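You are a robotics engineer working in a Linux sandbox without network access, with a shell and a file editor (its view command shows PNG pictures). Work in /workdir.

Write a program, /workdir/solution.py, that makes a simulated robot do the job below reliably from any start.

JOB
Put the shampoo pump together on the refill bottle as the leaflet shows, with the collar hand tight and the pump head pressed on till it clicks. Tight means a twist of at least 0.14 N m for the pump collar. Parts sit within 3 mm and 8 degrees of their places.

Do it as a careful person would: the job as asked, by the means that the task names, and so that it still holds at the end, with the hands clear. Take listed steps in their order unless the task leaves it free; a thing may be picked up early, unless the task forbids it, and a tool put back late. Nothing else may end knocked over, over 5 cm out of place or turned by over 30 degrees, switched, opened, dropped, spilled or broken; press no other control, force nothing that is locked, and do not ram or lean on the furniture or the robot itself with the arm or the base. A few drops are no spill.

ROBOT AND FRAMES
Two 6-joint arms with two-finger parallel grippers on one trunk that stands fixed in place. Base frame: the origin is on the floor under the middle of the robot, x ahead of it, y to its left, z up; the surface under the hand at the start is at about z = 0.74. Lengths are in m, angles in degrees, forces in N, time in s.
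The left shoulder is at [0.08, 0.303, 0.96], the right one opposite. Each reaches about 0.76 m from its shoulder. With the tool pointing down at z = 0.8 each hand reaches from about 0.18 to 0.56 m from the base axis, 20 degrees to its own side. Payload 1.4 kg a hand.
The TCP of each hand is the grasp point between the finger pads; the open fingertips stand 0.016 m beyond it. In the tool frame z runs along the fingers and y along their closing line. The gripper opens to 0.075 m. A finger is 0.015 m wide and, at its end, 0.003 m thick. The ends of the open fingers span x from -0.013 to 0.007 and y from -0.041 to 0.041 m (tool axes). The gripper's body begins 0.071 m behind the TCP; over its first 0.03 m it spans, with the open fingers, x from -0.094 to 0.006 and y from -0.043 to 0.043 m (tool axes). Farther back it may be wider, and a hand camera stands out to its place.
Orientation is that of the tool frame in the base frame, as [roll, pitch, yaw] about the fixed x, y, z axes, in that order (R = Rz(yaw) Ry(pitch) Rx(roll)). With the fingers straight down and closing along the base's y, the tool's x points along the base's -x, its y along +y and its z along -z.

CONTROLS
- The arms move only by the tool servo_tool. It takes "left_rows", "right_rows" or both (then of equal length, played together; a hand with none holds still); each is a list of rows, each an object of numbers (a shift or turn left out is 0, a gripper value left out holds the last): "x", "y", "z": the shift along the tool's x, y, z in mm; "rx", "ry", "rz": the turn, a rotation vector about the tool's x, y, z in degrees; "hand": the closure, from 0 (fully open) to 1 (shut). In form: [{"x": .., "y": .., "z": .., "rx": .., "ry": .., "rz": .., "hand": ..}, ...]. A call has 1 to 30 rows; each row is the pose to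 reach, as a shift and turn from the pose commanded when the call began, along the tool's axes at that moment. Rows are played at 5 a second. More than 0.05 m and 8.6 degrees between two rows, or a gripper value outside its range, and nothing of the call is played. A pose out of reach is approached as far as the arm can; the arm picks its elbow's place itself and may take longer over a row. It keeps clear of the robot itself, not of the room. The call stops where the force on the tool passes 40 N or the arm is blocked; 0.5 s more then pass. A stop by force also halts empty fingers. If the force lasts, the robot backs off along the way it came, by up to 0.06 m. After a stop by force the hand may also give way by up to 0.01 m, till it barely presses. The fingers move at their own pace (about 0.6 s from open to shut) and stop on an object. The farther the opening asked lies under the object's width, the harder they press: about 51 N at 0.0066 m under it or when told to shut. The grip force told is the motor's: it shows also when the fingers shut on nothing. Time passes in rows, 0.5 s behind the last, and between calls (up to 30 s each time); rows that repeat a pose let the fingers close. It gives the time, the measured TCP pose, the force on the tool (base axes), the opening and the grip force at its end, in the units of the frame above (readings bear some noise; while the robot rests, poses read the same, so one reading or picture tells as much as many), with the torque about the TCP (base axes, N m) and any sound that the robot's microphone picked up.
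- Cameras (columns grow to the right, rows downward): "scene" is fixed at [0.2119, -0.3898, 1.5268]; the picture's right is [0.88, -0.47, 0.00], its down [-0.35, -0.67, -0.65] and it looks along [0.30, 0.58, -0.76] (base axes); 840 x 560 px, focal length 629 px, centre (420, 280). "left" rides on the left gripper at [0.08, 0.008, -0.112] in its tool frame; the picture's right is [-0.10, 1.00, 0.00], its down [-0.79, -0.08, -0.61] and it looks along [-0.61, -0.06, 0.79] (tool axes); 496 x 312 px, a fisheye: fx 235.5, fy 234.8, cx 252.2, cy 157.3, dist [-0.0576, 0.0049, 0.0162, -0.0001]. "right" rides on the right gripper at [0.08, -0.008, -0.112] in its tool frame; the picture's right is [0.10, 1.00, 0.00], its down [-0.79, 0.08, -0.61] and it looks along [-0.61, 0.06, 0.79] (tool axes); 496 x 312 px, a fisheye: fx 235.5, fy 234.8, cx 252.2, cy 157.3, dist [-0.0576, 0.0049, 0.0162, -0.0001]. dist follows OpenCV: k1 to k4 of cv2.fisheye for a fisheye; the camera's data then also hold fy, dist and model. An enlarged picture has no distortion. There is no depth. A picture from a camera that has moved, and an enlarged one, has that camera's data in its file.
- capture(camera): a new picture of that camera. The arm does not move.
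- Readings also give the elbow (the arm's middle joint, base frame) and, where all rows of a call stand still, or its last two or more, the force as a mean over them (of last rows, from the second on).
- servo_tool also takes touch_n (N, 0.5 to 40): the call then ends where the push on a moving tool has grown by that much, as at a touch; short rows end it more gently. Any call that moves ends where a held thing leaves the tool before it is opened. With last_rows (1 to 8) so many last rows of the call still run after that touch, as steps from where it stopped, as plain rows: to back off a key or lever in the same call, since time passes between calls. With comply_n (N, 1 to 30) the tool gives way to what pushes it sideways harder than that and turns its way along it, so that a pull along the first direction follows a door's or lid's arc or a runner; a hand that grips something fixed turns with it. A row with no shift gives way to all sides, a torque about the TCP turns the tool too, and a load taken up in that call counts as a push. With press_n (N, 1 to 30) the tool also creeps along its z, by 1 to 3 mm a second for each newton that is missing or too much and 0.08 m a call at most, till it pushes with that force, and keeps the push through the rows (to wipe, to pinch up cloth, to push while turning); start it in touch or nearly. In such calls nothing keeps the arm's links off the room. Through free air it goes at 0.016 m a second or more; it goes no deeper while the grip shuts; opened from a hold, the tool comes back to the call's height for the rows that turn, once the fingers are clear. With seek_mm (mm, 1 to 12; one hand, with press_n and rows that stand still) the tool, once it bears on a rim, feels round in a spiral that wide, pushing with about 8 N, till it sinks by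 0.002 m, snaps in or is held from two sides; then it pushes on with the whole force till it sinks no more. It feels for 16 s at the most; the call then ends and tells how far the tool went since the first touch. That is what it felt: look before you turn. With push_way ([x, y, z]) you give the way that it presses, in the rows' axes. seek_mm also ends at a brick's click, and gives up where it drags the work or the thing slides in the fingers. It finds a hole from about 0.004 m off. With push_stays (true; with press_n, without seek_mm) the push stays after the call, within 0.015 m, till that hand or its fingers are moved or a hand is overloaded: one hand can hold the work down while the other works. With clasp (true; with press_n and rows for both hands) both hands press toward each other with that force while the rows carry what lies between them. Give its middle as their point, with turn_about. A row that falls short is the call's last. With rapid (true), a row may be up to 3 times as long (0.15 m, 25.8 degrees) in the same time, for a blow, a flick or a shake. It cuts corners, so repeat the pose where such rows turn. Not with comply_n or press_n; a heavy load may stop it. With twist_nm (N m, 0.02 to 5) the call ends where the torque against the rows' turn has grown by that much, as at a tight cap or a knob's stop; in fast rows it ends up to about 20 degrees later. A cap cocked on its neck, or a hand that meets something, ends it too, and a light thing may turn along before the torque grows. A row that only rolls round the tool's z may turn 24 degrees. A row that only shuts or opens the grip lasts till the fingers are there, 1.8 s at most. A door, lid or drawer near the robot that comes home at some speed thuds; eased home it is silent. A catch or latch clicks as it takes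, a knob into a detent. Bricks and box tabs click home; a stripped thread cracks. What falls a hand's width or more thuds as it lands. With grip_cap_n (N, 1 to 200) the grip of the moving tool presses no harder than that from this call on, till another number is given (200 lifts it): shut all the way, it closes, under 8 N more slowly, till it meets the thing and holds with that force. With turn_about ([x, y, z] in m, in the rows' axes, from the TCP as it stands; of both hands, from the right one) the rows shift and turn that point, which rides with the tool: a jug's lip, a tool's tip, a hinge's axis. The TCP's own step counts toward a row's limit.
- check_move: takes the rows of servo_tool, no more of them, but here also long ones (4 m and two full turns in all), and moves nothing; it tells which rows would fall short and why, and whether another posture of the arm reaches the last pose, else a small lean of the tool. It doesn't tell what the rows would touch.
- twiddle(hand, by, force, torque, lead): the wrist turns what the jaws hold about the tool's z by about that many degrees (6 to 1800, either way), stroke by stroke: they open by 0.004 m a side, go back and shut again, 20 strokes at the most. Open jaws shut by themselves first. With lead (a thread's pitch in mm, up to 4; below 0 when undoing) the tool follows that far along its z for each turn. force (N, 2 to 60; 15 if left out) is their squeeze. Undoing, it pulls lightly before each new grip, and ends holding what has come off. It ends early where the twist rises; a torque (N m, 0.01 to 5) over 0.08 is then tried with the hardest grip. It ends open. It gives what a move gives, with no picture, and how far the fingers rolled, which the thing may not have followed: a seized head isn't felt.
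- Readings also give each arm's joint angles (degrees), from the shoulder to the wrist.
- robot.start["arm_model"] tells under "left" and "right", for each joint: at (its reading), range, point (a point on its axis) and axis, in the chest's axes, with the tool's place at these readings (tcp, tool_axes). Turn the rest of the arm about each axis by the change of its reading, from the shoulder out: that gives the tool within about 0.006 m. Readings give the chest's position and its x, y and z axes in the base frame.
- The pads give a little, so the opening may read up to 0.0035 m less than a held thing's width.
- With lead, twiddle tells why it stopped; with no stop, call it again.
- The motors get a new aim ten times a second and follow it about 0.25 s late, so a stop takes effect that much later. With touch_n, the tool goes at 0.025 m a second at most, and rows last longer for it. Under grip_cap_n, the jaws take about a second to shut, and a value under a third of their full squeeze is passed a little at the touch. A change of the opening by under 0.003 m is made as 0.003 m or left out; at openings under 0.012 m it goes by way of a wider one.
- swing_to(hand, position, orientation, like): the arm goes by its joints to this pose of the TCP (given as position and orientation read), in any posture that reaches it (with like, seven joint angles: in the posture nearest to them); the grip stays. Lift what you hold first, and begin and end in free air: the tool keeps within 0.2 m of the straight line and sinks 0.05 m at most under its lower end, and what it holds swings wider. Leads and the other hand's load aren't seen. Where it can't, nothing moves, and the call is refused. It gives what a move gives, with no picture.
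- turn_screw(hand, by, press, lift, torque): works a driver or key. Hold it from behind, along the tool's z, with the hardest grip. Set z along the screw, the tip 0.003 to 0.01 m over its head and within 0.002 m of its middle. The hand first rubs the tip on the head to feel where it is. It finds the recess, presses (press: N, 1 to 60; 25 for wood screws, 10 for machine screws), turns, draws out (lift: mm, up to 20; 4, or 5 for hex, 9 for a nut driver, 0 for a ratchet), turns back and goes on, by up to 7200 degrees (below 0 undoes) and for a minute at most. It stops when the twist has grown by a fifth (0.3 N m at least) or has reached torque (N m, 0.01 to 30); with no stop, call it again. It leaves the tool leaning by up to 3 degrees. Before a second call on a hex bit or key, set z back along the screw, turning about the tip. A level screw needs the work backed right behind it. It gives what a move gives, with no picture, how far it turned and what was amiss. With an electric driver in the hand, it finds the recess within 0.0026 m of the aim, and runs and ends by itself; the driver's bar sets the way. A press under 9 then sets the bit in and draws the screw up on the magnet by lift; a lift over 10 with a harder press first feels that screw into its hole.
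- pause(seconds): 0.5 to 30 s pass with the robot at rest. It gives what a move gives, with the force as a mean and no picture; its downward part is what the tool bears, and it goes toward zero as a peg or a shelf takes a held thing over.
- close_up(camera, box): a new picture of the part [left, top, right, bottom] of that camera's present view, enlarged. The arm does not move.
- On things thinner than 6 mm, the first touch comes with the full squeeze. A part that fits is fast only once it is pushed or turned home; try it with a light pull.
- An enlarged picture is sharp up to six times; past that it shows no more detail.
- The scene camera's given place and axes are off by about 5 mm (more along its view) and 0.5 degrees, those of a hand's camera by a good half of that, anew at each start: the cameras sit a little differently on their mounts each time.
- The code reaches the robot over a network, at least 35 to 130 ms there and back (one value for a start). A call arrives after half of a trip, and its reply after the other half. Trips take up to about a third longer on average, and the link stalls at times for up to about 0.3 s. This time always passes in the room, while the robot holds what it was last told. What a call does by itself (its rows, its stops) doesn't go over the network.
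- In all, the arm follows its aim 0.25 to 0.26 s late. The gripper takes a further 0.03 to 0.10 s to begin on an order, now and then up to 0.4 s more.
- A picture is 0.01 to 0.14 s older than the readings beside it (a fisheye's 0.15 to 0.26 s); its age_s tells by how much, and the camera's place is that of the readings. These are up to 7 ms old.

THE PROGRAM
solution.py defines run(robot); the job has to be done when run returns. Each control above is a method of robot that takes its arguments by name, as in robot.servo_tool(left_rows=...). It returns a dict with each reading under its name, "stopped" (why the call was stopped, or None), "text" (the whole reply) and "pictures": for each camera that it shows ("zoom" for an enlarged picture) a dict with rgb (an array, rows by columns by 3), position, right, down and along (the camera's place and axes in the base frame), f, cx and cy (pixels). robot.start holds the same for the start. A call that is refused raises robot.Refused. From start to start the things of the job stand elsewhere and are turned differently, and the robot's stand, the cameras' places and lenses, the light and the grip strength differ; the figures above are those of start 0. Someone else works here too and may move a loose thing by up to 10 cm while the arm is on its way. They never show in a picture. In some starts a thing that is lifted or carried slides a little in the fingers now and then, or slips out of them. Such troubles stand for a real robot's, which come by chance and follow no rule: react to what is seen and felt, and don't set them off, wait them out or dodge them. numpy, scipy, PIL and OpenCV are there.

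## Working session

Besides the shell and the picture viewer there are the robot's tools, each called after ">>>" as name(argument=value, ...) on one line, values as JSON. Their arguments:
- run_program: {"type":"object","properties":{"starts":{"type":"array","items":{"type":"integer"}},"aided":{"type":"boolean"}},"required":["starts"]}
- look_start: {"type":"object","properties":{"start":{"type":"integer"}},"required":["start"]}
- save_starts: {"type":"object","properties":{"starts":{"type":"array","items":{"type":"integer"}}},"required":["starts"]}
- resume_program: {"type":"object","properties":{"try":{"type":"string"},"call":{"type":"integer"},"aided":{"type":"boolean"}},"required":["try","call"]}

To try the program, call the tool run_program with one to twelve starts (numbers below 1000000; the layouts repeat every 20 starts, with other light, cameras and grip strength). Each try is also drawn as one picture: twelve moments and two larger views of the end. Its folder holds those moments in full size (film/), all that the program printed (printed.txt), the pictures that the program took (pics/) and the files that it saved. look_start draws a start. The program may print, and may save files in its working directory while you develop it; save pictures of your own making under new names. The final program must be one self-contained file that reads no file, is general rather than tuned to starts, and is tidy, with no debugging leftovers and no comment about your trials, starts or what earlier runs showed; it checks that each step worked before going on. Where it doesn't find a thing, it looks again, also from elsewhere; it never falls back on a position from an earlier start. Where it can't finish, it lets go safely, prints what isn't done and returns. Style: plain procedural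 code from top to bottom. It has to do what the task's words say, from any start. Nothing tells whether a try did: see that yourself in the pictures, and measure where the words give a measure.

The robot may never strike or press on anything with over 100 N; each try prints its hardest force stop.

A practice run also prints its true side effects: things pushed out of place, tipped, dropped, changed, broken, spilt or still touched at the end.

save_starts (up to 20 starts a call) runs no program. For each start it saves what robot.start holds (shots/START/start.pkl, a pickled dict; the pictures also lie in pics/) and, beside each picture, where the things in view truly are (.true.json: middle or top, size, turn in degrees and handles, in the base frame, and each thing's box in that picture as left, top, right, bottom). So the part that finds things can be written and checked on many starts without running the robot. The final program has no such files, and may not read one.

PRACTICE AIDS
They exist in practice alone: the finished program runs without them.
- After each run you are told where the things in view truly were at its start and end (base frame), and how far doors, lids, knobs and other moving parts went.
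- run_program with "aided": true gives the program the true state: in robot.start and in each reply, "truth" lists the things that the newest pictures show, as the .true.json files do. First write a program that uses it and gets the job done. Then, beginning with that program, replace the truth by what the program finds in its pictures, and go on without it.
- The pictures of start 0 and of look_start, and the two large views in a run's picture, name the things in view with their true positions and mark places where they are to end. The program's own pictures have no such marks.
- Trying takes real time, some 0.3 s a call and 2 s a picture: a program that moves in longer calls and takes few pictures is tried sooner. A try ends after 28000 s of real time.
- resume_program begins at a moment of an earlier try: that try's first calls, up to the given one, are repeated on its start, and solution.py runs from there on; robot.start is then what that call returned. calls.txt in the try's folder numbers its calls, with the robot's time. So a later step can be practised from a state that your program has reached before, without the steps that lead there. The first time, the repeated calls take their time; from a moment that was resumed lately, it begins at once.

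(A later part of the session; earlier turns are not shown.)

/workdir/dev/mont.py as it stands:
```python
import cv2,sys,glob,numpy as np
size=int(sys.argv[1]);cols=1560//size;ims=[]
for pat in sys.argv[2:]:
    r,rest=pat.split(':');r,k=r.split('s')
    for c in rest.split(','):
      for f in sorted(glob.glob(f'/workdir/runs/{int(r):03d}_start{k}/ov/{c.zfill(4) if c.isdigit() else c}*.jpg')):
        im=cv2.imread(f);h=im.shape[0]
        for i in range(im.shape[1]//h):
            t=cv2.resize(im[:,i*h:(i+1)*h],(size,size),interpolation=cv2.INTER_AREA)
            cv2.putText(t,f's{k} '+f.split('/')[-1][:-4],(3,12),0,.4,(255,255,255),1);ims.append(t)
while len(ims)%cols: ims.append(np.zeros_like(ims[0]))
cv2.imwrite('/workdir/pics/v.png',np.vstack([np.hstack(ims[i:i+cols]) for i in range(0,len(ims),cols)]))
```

```bash
cd /workdir && for s in 60 62 65 66 73 76 79 67 63 61 70; do echo == $s; awk '/CHECKPOINT tighten/{p=1} p' runs/017_start$s/log.txt | grep -E "grasp head|again|label|snap$|straighten|TRUTH (head|piston)|PROBLEM|inspect head" | awk '/snap$/{p=1} p||/grasp head|label/' | sed -E 's/ age .*//; s/ +/ /g; s/^[0-9]+ [0-9]+s //; s/ z \[.*//' | awk '/inspect/{if(i++)next} !/inspect/{i=0} /TRUTH/{printf "   |%s",substr($0,7);next} {printf "\n%s",substr($0,1,90)}'; echo; done
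```

```text
== 60

label 259.00 1.2411535 92.76
grasp head 17.13 [right, <[ 3.8 -2.2 26.6] z[-0.3 0.17 -0.94] y-30>, 28, 44.00] None []
SAID servo_tool heard: snap
press 15.87 162.79 [0.70, 0.70, 16.20] 26.50 snap
straighten [ 1.11 -1.99 34.69] 0.18 <[ 0.9 1.5 165.7] z[0. 0. 1.] y0>   |head [373. -27. 917.] tilt 2 yaw -102.00   |piston [377. -11. 891.] tilt 2 yaw -51.00
straighten [-0.71 -0.01 36.01] -0.38 <[ -0.4 -0.5 167. ] z[-0.05 -0.04 1. ] y-0>   |head [371. -25. 919.] tilt 2 yaw -102.00   |piston [375. -10. 892.] tilt 2 yaw -51.00
inspect head 0.69 <[ 2.2 -0.1 164.9] z[0.04 0. 1. ] y0>   |head [372. -29. 916.] tilt 4 yaw -102.00   |piston [376. -12. 890.] tilt 4 yaw -51.00
PROBLEM the head does not sit right
label 258.00 1.5637233 -101.00
inspect head 0.80 <[ 4.7 -1.4 164.2] z[ 0.05 -0.05 1. ] y-1>   |head [372. -29. 916.] tilt 4 yaw -102.00   |piston [376. -12. 890.] tilt 4 yaw -51.00
again 17.17 [right, <[ 3.8 -2.2 26.6] z[-0.3 0.17 -0.94] y-30>, 28, 44.00]
straighten [-0.45 -3.23 33.88] 1.19 <[ 2.3 0.3 164.9] z[ 0.03 -0.01 1. ] y1>   |head [371. -29. 916.] tilt 4 yaw -102.00   |piston [376. -12. 890.] tilt 4 yaw -51.00
straighten [-0.26 0.33 34.24] 0.10 <[ -0.8 -0.2 165.2] z[-0.06 -0.02 1. ] y0>   |head [372. -25. 918.] tilt 2 yaw -103.00   |piston [376. -10. 890.] tilt 2 yaw -52.00
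inspect head 0.73 <[ 0. 0.8 164.8] z[-0.02 0. 1. ] y1>   |head [372. -26. 917.] tilt 0 yaw -103.00   |piston [376. -11. 890.] tilt 0 yaw -52.00
== 62

label 258.00 1.8207676 88.23
grasp head 16.49 [right, <[ 2.4 -1.4 27.2] z[-0.15 0.09 -0.98] y-30>, 28, 44.00] None []
label 258.00 1.6277595 -102.00
grasp head 32.40 [left, <[-2.1 2.1 -6.1] z[ 0.24 -0.24 0.94] y-45>, 20.80, 36.80] [<[ 451.
SAID servo_tool heard: snap
press 19.61 159.32 [-1.10, 1.60, 19.40] 26.20 snap
straighten [-0.51 -2.94 34.69] 0.38 <[ 2.2 0.1 165.7] z[-0. 0. 1.] y0>   |head [374. -10. 917.] tilt 2 yaw -100.00   |piston [378. 8. 890.] tilt 6 yaw 2.00
straighten [ 0.2 -0.94 34.99] 0.92 <[ 0.5 0.3 165.9] z[-0.08 0.01 1. ] y1>   |head [374. -8. 919.] tilt 3 yaw -101.00   |piston [378. 8. 890.] tilt 1 yaw 1.00
inspect head 0.73 <[ 0.2 1. 165.4] z[-0.09 0.02 1. ] y1>   |head [375. -7. 918.] tilt 4 yaw -101.00   |piston [378. 8. 890.] tilt 0 yaw 2.00
== 65

label 285.00 1.9420657 111.96
grasp head 15.42 [right, <[ 0.7 0.2 27.5] z[-0.17 -0.04 -0.98] y-165>, 28, 44.00] None []
label 283.00 2.308271 -75.00
label 284.00 2.087419 -77.00
SAID servo_tool heard: snap
press 29.81 153.66 [0.70, 0.00, 29.90] 26.50 snap
straighten [ 0.76 -0.72 34.74] -0.55 <[ 0.1 0.6 165.7] z[ 0. -0. 1.] y-1>   |head [389. -18. 917.] tilt 3 yaw -77.00   |piston [386. -2. 890.] tilt 1 yaw 54.00
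straighten [ 0.51 -0.32 34.97] 0.66 <[ -0.3 0.5 166. ] z[-0.02 -0.02 1. ] y1>   |head [389. -17. 918.] tilt 2 yaw -77.00   |piston [386. -2. 891.] tilt 2 yaw 55.00
inspect head 0.72 <[ 0.5 0.3 165.2] z[ 0.01 -0.01 1. ] y2>   |head [389. -18. 916.] tilt 3 yaw -77.00   |piston [386. -2. 890.] tilt 0 yaw 55.00
== 66

label 253.00 1.5808142 28.51
grasp head 3.86 [left, <[-8. -2.1 23.2] z[ 0.74 0.2 -0.64] y-165>, 28, 35.00] None []
SAID servo_tool heard: snap
press 18.98 157.82 [-0.40, -0.20, 20.80] 26.90 snap
straighten [-1.49 -0.44 34.44] 1.04 <[ 0. -1.4 165.4] z[0. 0.01 1. ] y1>   |head [381. -10. 917.] tilt 1 yaw -106.00   |piston [387. 6. 890.] tilt 4 yaw 176.00
straighten [-0.38 0.8 34.33] -0.15 <[ -1.4 -0.8 165.3] z[-0.02 0.04 1. ] y-0>   |head [382. -8. 917.] tilt 2 yaw -107.00   |piston [387. 7. 890.] tilt 3 yaw 175.00
inspect head 0.77 <[ 0. 0.6 165.1] z[-0.02 0.07 1. ] y-1>   |head [384. -9. 917.] tilt 4 yaw -107.00   |piston [388. 6. 890.] tilt 0 yaw 175.00
== 73

label 285.00 1.1614578 137.54
grasp head 16.10 [right, <[-1. -0.3 27.5] z[ 0. 0. -1.] y-165>, 28, 44.00] None []
SAID servo_tool heard: snap
press 24.08 158.16 [0.50, 0.70, 24.70] 26.90 snap
straighten [ 0.96 -2.17 34.09] 0.09 <[ 1.5 0.3 165.1] z[0. 0.01 1. ] y0>   |head [400. -12. 917.] tilt 2 yaw -75.00   |piston [396. 5. 890.] tilt 2 yaw -48.00
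straighten [ 1.07 -0.93 35.48] 0.13 <[ 0.6 0.8 166.4] z[-0.05 -0. 1. ] y0>   |head [400. -10. 919.] tilt 3 yaw -75.00   |piston [396. 5. 892.] tilt 2 yaw -48.00
straighten [-0.01 0.51 34.33] -0.02 <[ -0.9 0.2 165.3] z[-0.07 -0.02 1. ] y-0>   |head [399. -8. 918.] tilt 5 yaw -76.00   |piston [396. 6. 890.] tilt 4 yaw -48.00
inspect head 0.81 <[ 0.9 1. 164.9] z[-0.02 -0.01 1. ] y1>   |head [400. -11. 917.] tilt 2 yaw -75.00   |piston [396. 5. 890.] tilt 0 yaw -48.00
== 76

label 274.00 1.2331624 93.21
grasp head 16.00 [right, <[ 2.4 -1.4 27.2] z[-0.15 0.09 -0.98] y-30>, 28, 44.00] None []
SAID servo_tool heard: snap
press 16.18 161.05 [-2.30, -0.20, 15.30] 26.90 snap
straighten [ 0.68 -1.28 35.85] 0.47 <[ 0.6 0.7 166.8] z[-0.01 -0.02 1. ] y0>   |head [399. -10. 919.] tilt 2 yaw -85.00   |piston [398. 7. 892.] tilt 2 yaw -5.00
straighten [-0.21 0.13 36.61] -0.01 <[ -0.7 -0. 167.6] z[-0.05 -0.04 1. ] y-0>   |head [399. -8. 920.] tilt 0 yaw -86.00   |piston [398. 8. 893.] tilt 2 yaw -5.00
inspect head 0.72 <[ -0.1 0.2 164.8] z[-0.04 0.02 1. ] y-0>   |head [399. -9. 917.] tilt 1 yaw -86.00   |piston [398. 7. 890.] tilt 0 yaw -5.00
== 79

label 300.00 1.9780807 109.35
grasp head 15.92 [right, <[ 5.9 -0. 25.7] z[-0.5 0. -0.87] y-0>, 28, 44.00] None []
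SAID servo_tool heard: snap
press 20.80 159.62 [-0.70, 0.90, 21.60] 27.20 snap
straighten [ 1.61 -1.52 36.07] -0.23 <[ 1.2 0.7 167.1] z[ 0.02 -0.01 1. ] y-0>   |head [400. -17. 919.] tilt 2 yaw -59.00   |piston [392. -2. 892.] tilt 2 yaw -64.00
straighten [ 0.58 -0.82 34.15] -0.02 <[ 0.4 0.2 165.1] z[-0.04 -0.02 1. ] y-0>   |head [399. -16. 918.] tilt 1 yaw -59.00   |piston [392. -2. 890.] tilt 3 yaw -64.00
straighten [ 0.05 0.49 35.73] 0.02 <[ -0.9 0.4 166.7] z[-0.06 -0.02 1. ] y0>   |head [398. -14. 920.] tilt 3 yaw -59.00   |piston [392. -1. 892.] tilt 4 yaw -64.00
inspect head 0.65 <[ 0.5 0.9 164.9] z[0. 0.02 1. ] y0>   |head [400. -16. 917.] tilt 1 yaw -60.00   |piston [392. -2. 890.] tilt 0 yaw -64.00
== 67

label 252.00 1.8555977 104.79
grasp head 11.68 [right, <[ 6.2 3.6 24.5] z[-0.56 -0.32 -0.77] y30>, 28, 44.00] None []
SAID servo_tool heard: snap
press 19.27 159.03 [-0.60, 1.60, 21.30] 26.90 snap
straighten [ 2.33 -1.18 34.05] -0.46 <[ -0.4 2.6 165. ] z[-0. 0. 1.] y-0>   |head [377. -17. 917.] tilt 2 yaw -108.00   |piston [381. -1. 890.] tilt 3 yaw -118.00
straighten [ 0.15 -0.09 34.09] -0.01 <[ -0.7 0.5 165.1] z[-0.02 -0.07 1. ] y-0>   |head [374. -16. 917.] tilt 4 yaw -108.00   |piston [380. -1. 890.] tilt 1 yaw -118.00
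inspect head 0.70 <[ -0.4 0.1 164.9] z[-0.02 -0.05 1. ] y1>   |head [375. -16. 917.] tilt 4 yaw -108.00   |piston [380. -1. 890.] tilt 0 yaw -118.00
== 63

label 287.00 1.6192898 96.53
grasp head 15.84 [left, <[-5.1 2.9 25.7] z[ 0.43 -0.25 -0.87] y150>, 28, 44.00] None []
SAID servo_tool heard: snap
press 18.58 161.50 [0.80, -1.90, 20.50] 26.50 snap
straighten [ 1.98 -2.33 34.24] 0.17 <[ 2. 1.2 165.2] z[-0.01 -0. 1. ] y0>   |head [378. -12. 917.] tilt 1 yaw -71.00   |piston [372. 4. 890.] tilt 2 yaw 91.00
straighten [ 0.04 -0.2 34.29] 0.05 <[ -0.2 0.2 165.2] z[-0.08 -0.04 1. ] y0>   |head [375. -9. 918.] tilt 4 yaw -71.00   |piston [371. 5. 890.] tilt 4 yaw 91.00
inspect head 0.81 <[ 1.9 0.5 164.8] z[-0.02 0.01 1. ] y2>   |head [377. -12. 917.] tilt 1 yaw -70.00   |piston [372. 4. 890.] tilt 1 yaw 92.00
== 61

label 294.00 0.99907875 125.63
grasp head 16.86 [right, <[-3.8 -2.2 26.6] z[ 0.3 0.17 -0.94] y-150>, 28, 44.00] None []
SAID servo_tool heard: snap
press 18.73 161.09 [2.30, 1.10, 20.90] 26.70 snap
straighten [ 1.43 -0.13 34.51] 0.08 <[ -0.1 1.3 165.5] z[-0.01 -0. 1. ] y0>   |head [385. -12. 918.] tilt 0 yaw -68.00   |piston [379. 3. 891.] tilt 0 yaw -137.00
straighten [ 0.15 0.27 34. ] -0.74 <[ -0.8 0.5 165. ] z[-0.03 -0.04 1. ] y-1>   |head [383. -12. 918.] tilt 3 yaw -68.00   |piston [378. 3. 890.] tilt 2 yaw -137.00
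inspect head 0.79 <[ 0.1 1.2 164.5] z[-0. -0.01 1. ] y-1>   |head [385. -12. 917.] tilt 0 yaw -68.00   |piston [379. 2. 890.] tilt 0 yaw -137.00
== 70

label 303.00 1.3114371 111.38
grasp head 14.77 [right, <[ 1. 0.3 27.5] z[-0. -0. -1.] y15>, 28, 44.00] None []
SAID servo_tool heard: snap
press 17.14 159.71 [-1.20, 0.40, 17.50] 26.90 snap
straighten [ 1.74 -2.86 34.39] 0.12 <[ 2.5 -0.2 165.4] z[0. 0.01 1. ] y0>   |head [399. -5. 917.] tilt 3 yaw -55.00   |piston [389. 10. 890.] tilt 5 yaw 137.00
straighten [ 0.27 -0.27 35.11] 0.47 <[ 0.1 -0. 166.1] z[-0.1 0.02 0.99] y0>   |head [397. -1. 919.] tilt 5 yaw -55.00   |piston [388. 11. 891.] tilt 2 yaw 137.00
inspect head 0.66 <[ 1.1 0.7 165.2] z[-0.07 0.06 1. ] y0>   |head [398. -2. 918.] tilt 5 yaw -55.00   |piston [388. 11. 890.] tilt 1 yaw 137.00
```

```bash
cd /workdir && awk '$1>=520 && $1<=660' runs/017_start65/log.txt | grep -E "compare|miss|lowered|TRUTH head|PROB|watch|grasp|refit|gripped" | sed -E 's/ +/ /g; s/(\}) \[[^]]*\] (\[[^]]*\]) /\1 \2 /; s/ age.*//; s/ cam.*//' | cut -c1-170 | head -64; python3 dev/mont.py 420 "017s69:584,590,606,621"
```

```text
527 897s grasp head 15.42 [right, <[ 0.7 0.2 27.5] z[-0.17 -0.04 -0.98] y-165>, 28, 44.00] None []
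530 906s refit head 0.45 [-2.78 2.29 0.47 -0.02 -1.72 -0.52]
532 909s refit head 0.43 [ 0.6 1.03 0.08 0.75 -0.95 -0.02]
533 912s at grasp [ 0.72 -0.26 0.63 0.04 -0.01 0.15]
534 914s gripped 27.00 26.80
538 932s watch True 23 [ 7.66 24.58 90.18 69.38 26.11 -90.77] 0.64
540 932s compare head {bottle: 0.79, piston: 0.90, head: 0.64} [ 2.63 -1.42 -1.08 0.82 0.33 -0. ] [-0.99 1.55 -0.44 -1.97 -0.67 1.51]
540 932s miss [ 3.38 -4.47] over 15.23 tilt 3.47
543 935s compare head {bottle: 0.78, piston: 0.90, head: 0.65} [ 1.24 -1. -0.91 0.44 0.13 -0. ] [-0.13 0.46 -0.22 1.79 0.45 0.65]
543 935s miss [ 0.67 -2.59] over 5.93 tilt 1.72
549 941s compare head {bottle: 0.67, piston: 0.84, head: 0.58} [ 2.02 -1.08 -0.54 0.04 0.16 0. ] [ 0.09 0.07 -0.14 0.19 -0.19 0.08]
549 941s miss [ 2.05 -1.18] over 6.15 tilt 1.95
555 946s compare head {bottle: 0.72, piston: 0.85, head: 0.60} [ 0.31 -1.19 -0.63 -0.27 -0.16 -0. ] [ 0.2 -0.14 -0.32 0.09 -0.17 0.19]
555 946s miss [ 0.42 -0.32] over 6.46 tilt 1.56
558 950s compare head {bottle: 0.71, piston: 0.90, head: 0.64} [-0.4 -0.78 -1.11 -0.25 -0.13 -0. ] [ 0.18 0. -0.01 0.06 -0.45 -0.02]
558 950s lowered to <[ -2.4 2.3 175.1] z[ 0.03 -0.03 1. ] y0> off [1.19 2.33] [-1.10, -0.60, 1.20]
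558 950s TRUTH head [392. -19. 927.] tilt 4 yaw -76.00 z [173. 200.]
561 952s compare head {bottle: 0.70, piston: 0.86, head: 0.60} [ 0.55 -0.56 -0.32 0.12 -0.1 -0. ] [ 0.07 -0.12 -0.4 0.02 -0.01 0.01]
561 952s miss [-0.35 -2.95] over 3.77 tilt 2.23
564 955s compare head {bottle: 0.69, piston: 0.81, head: 0.59} [-1.63 1.37 -0.84 -0. -0.18 -0. ] [ 0.12 -0.03 0.15 -0.07 -0.16 0.02]
564 955s miss [-0.41 0.5 ] over 10.00 tilt 0.24
567 958s compare head {bottle: 0.68, piston: 0.89, head: 0.62} [-0.35 0.31 -0.8 -0.59 -0.28 -0. ] [ 0.07 0.23 0.14 0.44 -0.43 0.06]
567 958s lowered to <[ 1.5 0.3 174.8] z[ 0. -0.01 1. ] y0> off [ 0.94 -1.56] [-3.30, -1.50, 0.50]
567 958s TRUTH head [391. -23. 927.] tilt 1 yaw -77.00 z [174. 199.]
570 961s compare head {bottle: 0.70, piston: 0.88, head: 0.62} [-0.49 0.47 -0.19 -0.3 0.45 0. ] [-0.09 -0.24 -0.42 -0.36 0.52 -0.02]
570 961s miss [-1.21 2.53] over 5.28 tilt 0.38
575 965s compare head {bottle: 0.69, piston: 0.89, head: 0.63} [ 0.22 0.24 -0.19 0.4 0.11 -0. ] [ 0.16 -0.08 -0.23 -0.14 -0.37 0.15]
575 965s miss [-0.13 -0.11] over 7.95 tilt 0.43
578 968s compare head {bottle: 0.70, piston: 0.98, head: 0.62} [ 0.19 -0.48 -0.01 0.46 1.97 0. ] [-0.12 0.18 0.39 0.27 0.14 -1.88]
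578 968s lowered to <[ -2.8 1.5 173.6] z[0.02 0.01 1. ] y-2> off [-1.47 2.42] [1.20, -0.30, 2.50]
578 968s TRUTH head [390. -19. 925.] tilt 1 yaw -77.00 z [173. 198.]
581 971s compare head {bottle: 0.71, piston: 0.90, head: 0.58} [ 0.05 -0.54 -0.24 0.15 -1.91 -0. ] [-0.02 -0.15 -0.18 -0.22 0.15 -0.09]
581 971s miss [-0.95 -3.26] over 4.71 tilt 2.08
587 985s compare head {bottle: 0.69, piston: 0.86, head: 0.62} [ 0.62 -0.08 -0.48 0.12 -0.19 -0. ] [-0.36 0.02 0.39 -0.88 1.7 1.11]
587 985s miss [ 0.79 -0.13] over 6.56 tilt 2.87
590 989s compare head {bottle: 0.66, piston: 0.76, head: 0.57} [ 0.52 -0.39 -0.44 0.08 0.02 -0. ] [-0.07 0.03 -0.02 0.41 -0.2 0.67]
590 989s miss [ 0.11 -0.05] over 7.17 tilt 1.03
593 1001s compare head {bottle: 0.69, piston: 0.89, head: 0.61} [ 0.21 1.16 -0.03 0.42 -0.69 -0. ] [ 0.16 -0.05 -0.14 0.09 -0.69 0.21]
593 1001s lowered to <[ -2.1 0.4 174.9] z[ 0.01 -0.02 1. ] y1> off [-0.41 2.04] [-3.20, -2.40, 1.70]
593 1001s TRUTH head [391. -20. 927.] tilt 3 yaw -75.00 z [173. 200.]
596 1004s compare head {bottle: 0.69, piston: 0.87, head: 0.56} [-0.25 -1.32 -0.26 0.23 0.5 0. ] [ 0.04 -0.11 -0.24 -0.02 -0.04 0.07]
596 1004s miss [ 0.79 -2.63] over 6.13 tilt 1.99
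599 1013s compare head {bottle: 0.68, piston: 0.81, head: 0.58} [ 0.52 -0.2 -0.33 0.03 0.18 0. ] [ 0.02 0.09 0.13 0.11 -0.13 0.05]
599 1013s miss [ 0.91 -0.32] over 5.03 tilt 2.17
605 1024s compare head {bottle: 0.65, piston: 0.83, head: 0.55} [ 0.25 0.29 -0.37 -0.15 -0.04 -0. ] [-0.03 0.05 0.09 0.05 -0.03 0.04]
605 1024s miss [-0.24 -0.07] over 5.19 tilt 2.63
608 1034s compare head {bottle: 0.66, piston: 0.80, head: 0.61} [-0.62 -0.11 -0.1 -0.11 -0.96 -0. ] [ 0.04 0.01 0.11 -0.07 -0.08 0.09]
608 1034s lowered to <[ -1.6 1.8 175.2] z[ 0.01 -0.04 1. ] y2> off [2.11 2.92] [-1.70, -1.00, 2.00]
608 1034s TRUTH head [392. -20. 927.] tilt 3 yaw -75.00 z [174. 200.]
611 1036s compare head {bottle: 0.66, piston: 0.90, head: 0.56} [ 0.32 0.24 -0.25 0.26 0.93 0. ] [ 0.02 -0.15 -0.3 -0.06 0.08 -0.04]
611 1036s miss [-0.33 -3.11] over 6.12 tilt 2.71
614 1048s compare head {bottle: 0.68, piston: 0.84, head: 0.64} [-0.84 1.26 -0.88 -0.55 0.03 0. ] [ 0.09 0.1 0.18 0.2 -0.16 0.12]
614 1048s miss [-0.69 2.2 ] over 9.33 tilt 0.20
619 1052s compare head {bottle: 0.79, piston: 0.84, head: 0.66} [-0.58 0.95 -0.73 0.2 0.08 0. ] [-0.12 -0.33 0.53 -1.87 -0.15 -0.37]
619 1052s miss [-0.42 1.27] over 10.90 tilt 1.41
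624 1056s compare head {bottle: 0.78, piston: 0.90, head: 0.66} [-0.24 0.29 -0.61 0.43 0.05 -0. ] [-0.2 0.01 0.17 -0.31 0.4 -0.2 ]
624 1056s miss [0.03 0.1 ] over 11.37 tilt 1.84
627 1059s compare head {bottle: 0.68, piston: 0.97, head: 0.60} [ 1.21 -1.07 -0.03 0.15 -0.01 -0. ] [-0.05 0.38 -0.6 2.03 0.45 -1.15]
627 1059s lowered to <[ -3.7 0.6 173.9] z[0.03 0.03 1. ] y-2> off [-1.26 3.36] [-4.00, -1.20, -0.50]
627 1059s TRUTH head [390. -17. 925.] tilt 2 yaw -77.00 z [172. 199.]
630 1062s compare head {bottle: 0.70, piston: 0.92, head: 0.57} [ 0.39 -1.34 -0.15 0.06 -0.23 -0. ] [ 0.2 -0.19 -0.41 -0.15 -0.36 -0.1 ]
630 1062s miss [ 0.83 -4.53] over 4.83 tilt 2.90
633 1075s compare head {bottle: 0.69, piston: 0.83, head: 0.58} [-0.56 1.39 -0.33 -0.22 -0.04 -0. ] [ 0.13 0.01 0.12 0.06 -0.33 1.68]
633 1075s miss [-1.57 1.05] over 7.26 tilt 1.74
```

View /workdir/pics/v.png

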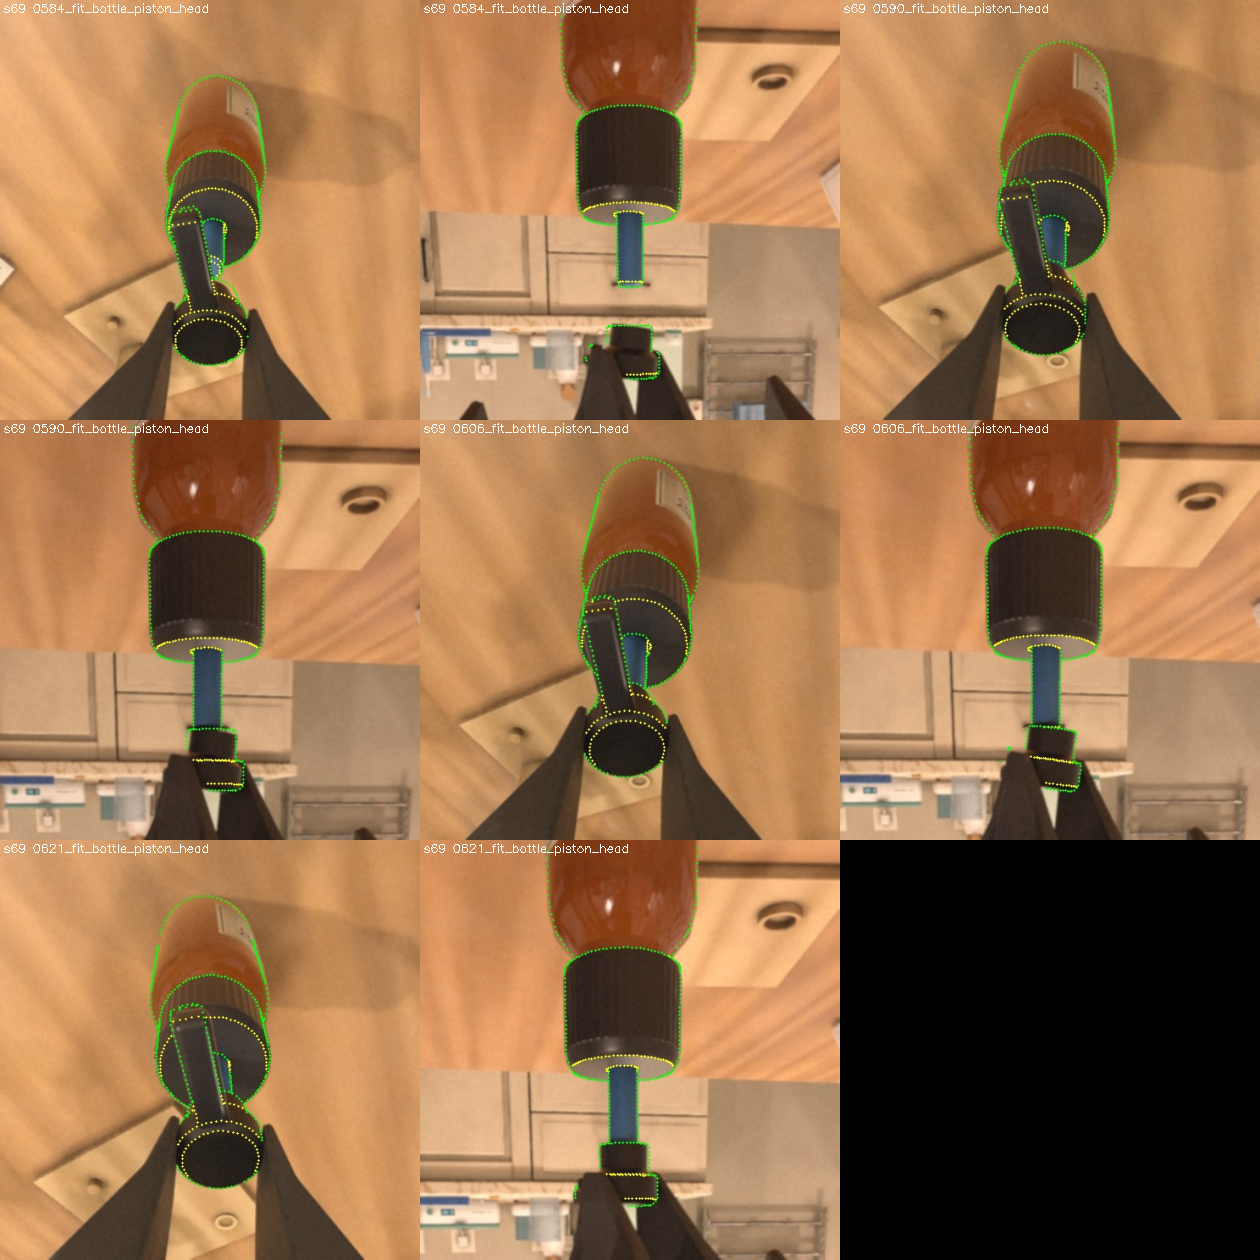

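```bash
cd /workdir; wc -l src/*; cat src/n_job.py
```

```text
   175 src/a_base.py
   132 src/c_shape.py
    66 src/d_models.py
   192 src/e_fit.py
   234 src/f_robot.py
   121 src/h_calib.py
   253 src/i_find.py
   386 src/j_plan.py
    57 src/k_survey.py
   235 src/l_look.py
   288 src/m_hands.py
   243 src/n_job.py
  2382 total


# ---------------------------------------------------------------- the job

TWIST = 0.33  # N m that end a stroke: the 0.14 that the collar needs, and what the joints' friction may feign
PATIENCE = 2800  # s after which no step is begun anew


def set_on(robot, name):
    """Bring a part over the bottle and lower it into its seat, with the other hand's camera watching.

    Returns the hand that has it, or from which it has just slipped.
    """
    if not holder_of(name):
        pick_up(robot, name)
    if arms[holder_of(name)]["passing"]:
        hand_over(robot, name)
    hand = holder_of(name)
    bring(robot, hand, name)
    watch(robot, hand, name)
    sounds.clear()
    try:
        for seat in [OVER_PISTON] * (name == "collar") + [SEATS[name]]:
            insert(robot, hand, name, seat)
    except RuntimeError:
        if gripping(hand):
            raise
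    return hand


def leave(robot, hand, name):
    """Let go of a part that is on the bottle, and draw back."""
    release(robot, hand)
    built.append(name)
    note(robot.pause(seconds=0.5))
    withdraw(robot, hand)


def mount(robot, name):
    """Put a part on the bottle."""
    if name not in built:
        leave(robot, set_on(robot, name), name)
    if not seated(robot, name):
        raise RuntimeError(f"the {name} is not in its place")


def swivel(hand, start, end, force=0.0):
    """Postures that take the jaws round the collar from one azimuth to another."""
    steps = paced(int(abs(end - start) / 5.5) + 1)
    return [pressing(hand, collar_grip(start + (end - start) * t), force) for t in steps]


def stroke(robot, hand, start, end):
    """Turn the collar by one stroke and go back. Returns whether it stopped the jaws or made them slip."""
    jaws(robot, hand, 0, FORCE["collar"])
    arms[hand]["width"] = SPOTS["collar"][0][1]
    check_grip(hand, "collar")
    reply = follow(robot, {hand: swivel(hand, start, end, 4)}, twist_nm=TWIST)
    log("stroke", str(reply["stopped"])[:50], reply[hand + "_wrist_torque"], reply[hand + "_force"], heading(-tool(hand)[:3, 0])), report("collar")  # DEBUG
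    if not reply["stopped"]:
        ease(robot, hand)
    jaws(robot, hand, 62)
    follow(robot, {hand: swivel(hand, start - (start - heading(-tool(hand)[:3, 0]) + 20) % 360 + 20, start)})
    return bool(reply["stopped"]) or reply[hand + "_wrist_torque"][2] < -0.8 * TWIST


def tighten(robot):
    """Hold the bottle with one hand and screw the collar tight with the other."""
    for hand in SIDE:
        park(robot, hand)
    value, grasp, start, end = choose_hold()
    log("hold", value, grasp, start, end)  # DEBUG
    if value < -50:
        raise RuntimeError("the bottle cannot be held")
    holder, hand = grasp.hand, OTHER[grasp.hand]
    reach(robot, "bottle", grasp, (2, 0.7, 0.01, 0.01))
    ease(robot, holder)
    jaws(robot, hand, 62)
    travel(robot, hand, joints_for(hand, raised(collar_grip(start), 40)))
    stops = 0
    for count in range(int(2000 / (start - end)) + 4):
        if stops or count % 3 == 0:
            T = inv(places["bottle"]) @ places["collar"]
            T = inspect(top_views(robot, hand, mouth("piston")), "collar", [T], (1.5, 2, 1, 1))
            report("collar", "bottle")  # DEBUG
            if T is None:
                raise RuntimeError("the collar is not where it was")
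            if stops >= 2 and T[2, 3] < TIGHT + min(stops, 4):
                break
            slide(robot, hand, collar_grip(start), 6)
        stops = stops + 1 if stroke(robot, hand, start, end) else 0
    else:
        raise RuntimeError("the collar does not get tight")
    places["collar"] = places["bottle"] @ shift(z=TIGHT)
    withdraw(robot, hand)
    park(robot, hand)
    release(robot, holder)
    ease(robot, holder)
    withdraw(robot, holder)


def press(robot, hand):
    """Press the held head down, harder and harder, till it snaps on or the arm can do no more."""
    jaws(robot, hand, 0, 50)
    check_grip(hand, "head")
    T = on_axis(hand, "head", SNAPPED, SEATS["head"].drop)
    for force in np.linspace(6, firmness(hand, T), 12):
        reply = follow(robot, {hand: [pressing(hand, raised(T, -min(force / 4, 4.5)), force)] * 2})
        log("press", force, held_height(hand, "head"), reply[hand + "_force"], arms[hand]["opening"], sounds[-1])  # DEBUG
        if "snap" in sounds[-1] or reply["stopped"]:
            break
    if not reply["stopped"]:
        T = on_axis(hand, "head", SNAPPED, SNAPPED.height if "snap" in sounds[-1] else SNAPPED.drop)
        follow(robot, {hand: [pressing(hand, T, force * share) for share in (0.6, 0.3, 0.1, 0)]})


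def straighten(robot, hand):
    """Turn the held head till it faces the right way and the piston, which leans from the barrel's mouth, is upright.

    The nozzle may tip it forward, so it is left a hair back.
    """
    for _ in range(3):
        check_grip(hand, "head")
        T = measure(robot, hand, "head", 1)
        pivot, yaw = mouth("barrel") - 3 * UP, heading(T[:3, 0])
        stem = at(places["bottle"] @ T, [0.8, 0, 5]) - pivot
        log("  straighten", stem, yaw, T), report("head", "piston", "bottle")  # DEBUG
        if norm(stem[:2]) < 1 and abs(yaw) < 2:
            return
        slide(robot, hand, moved(tool(hand), shift(*pivot), np.r_[0, 0, 0, rotvec(tipping(stem, UP)) - yaw * UP]), 2)


def head_sits(robot):
    """Whether the head has snapped on, stands straight and faces the right way."""
    def good(T):
        return (T is not None and T[2, 3] < SNAPPED.drop and norm(at(T, 12 * UP)[:2]) < 2.3
                and abs(heading(T[:3, 0])) < 4.5)

    left_at = inv(places["bottle"]) @ places["head"]
    T = check_on(robot, "head", [left_at @ rz(yaw) for yaw in (0, -12, 12, -25, 25)], good)
    report("head", "piston", "bottle")  # DEBUG
    if T is None:
        built.remove("head")
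        lose("head")
    return good(T) and "snap" in "".join(sounds)


def take_again(robot):
    """Grasp the head where it sits on the piston. Returns the hand that holds it."""
    for hand in SIDE:
        park(robot, hand)
    value, grasp, _ = choose_grasp("head", places["bottle"] @ shift(z=SEATS["head"].height))
    log("again", value, grasp)  # DEBUG
    if value < -50:
        raise RuntimeError("the head cannot be taken")
    take(robot, "head", grasp, (2, 0.7, 2, 2))
    built.remove("head")
    return grasp.hand


def fit_head(robot):
    """Press the head on, facing as the leaflet shows. Once on the piston it would lift the bottle, so it stays there."""
    read_label(robot)
    if "head" in built and head_sits(robot):
        return
    hand = take_again(robot) if (again := "head" in built) else set_on(robot, "head")
    try:
        if again:
            watch(robot, hand, "head")
        if "snap" not in "".join(sounds):
            press(robot, hand)
        straighten(robot, hand)
    finally:
        leave(robot, hand, "head")
    if not head_sits(robot):
        raise RuntimeError("the head does not sit right")


def clear_hands(robot, empty):
    """Stand a held bottle down, open hands that carry nothing, and draw both arms back. If empty, lay loads down."""
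    for hand, arm in arms.items():
        ease(robot, hand)
        for name in arm["holds"]:
            places.pop(name, None)
    for hand in sorted(SIDE, key=lambda hand: (bool(arms[hand]["holds"]), -tool(hand)[2, 3])):
        arm = arms[hand]
        if arm["holds"] and not gripping(hand):
            fallen = next(iter(arm["holds"]))
            release(robot, hand)
            lose(fallen)
        elif "bottle" in arm["holds"]:
            stand_bottle(robot, hand)
        elif arm["shut"] and not arm["holds"]:
            release(robot, hand, 14)
        if abs(arm["q"] - REST).max() > 5:
            withdraw(robot, hand, raised if arm["holds"] else backed)
            park(robot, hand)
    for hand in SIDE:
        if empty and arms[hand]["holds"]:
            put_down(robot, next(iter(arms[hand]["holds"])))


def attempt(robot, step, *names):
    """Carry out a step. After a mishap, draw back, look afresh and try again, in the end with a new grasp."""
    for turn in range(6):
        try:
            if turn:
                clear_hands(robot, turn >= 3)
                unsure.add("bottle")
                bring_bottle(robot)
            return step(robot, *names)
        except (RuntimeError, robot.Refused) as error:
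            problem = str(error)
            log("PROBLEM", problem)  # DEBUG
        if clock["now"] > PATIENCE:
            break
    raise RuntimeError(problem)


def let_go(robot):
    """Leave both hands empty and drawn back."""
    for _ in range(3):
        try:
            return clear_hands(robot, True)
        except (RuntimeError, robot.Refused) as error:
            problem = str(error)
    print(f"The hands could not be cleared: {problem}.")


def run(robot):
    steps = [("move the bottle into reach", bring_bottle),
             *((f"put on the {name}", mount, name) for name in PARTS[:-1]),
             ("tighten the collar", tighten), ("press on the head", fit_head)]
    try:
        survey(robot)
        while steps:
            attempt(robot, *steps[0][1:])
            checkpoint(steps[0][0].replace(" ", "_"))  # DEBUG
            steps.pop(0)
        print("The pump is assembled.")
    except (RuntimeError, robot.Refused) as problem:
        print(f"Stopped: {problem}. Not done:", "; ".join(step[0] for step in steps))
    let_go(robot)
```

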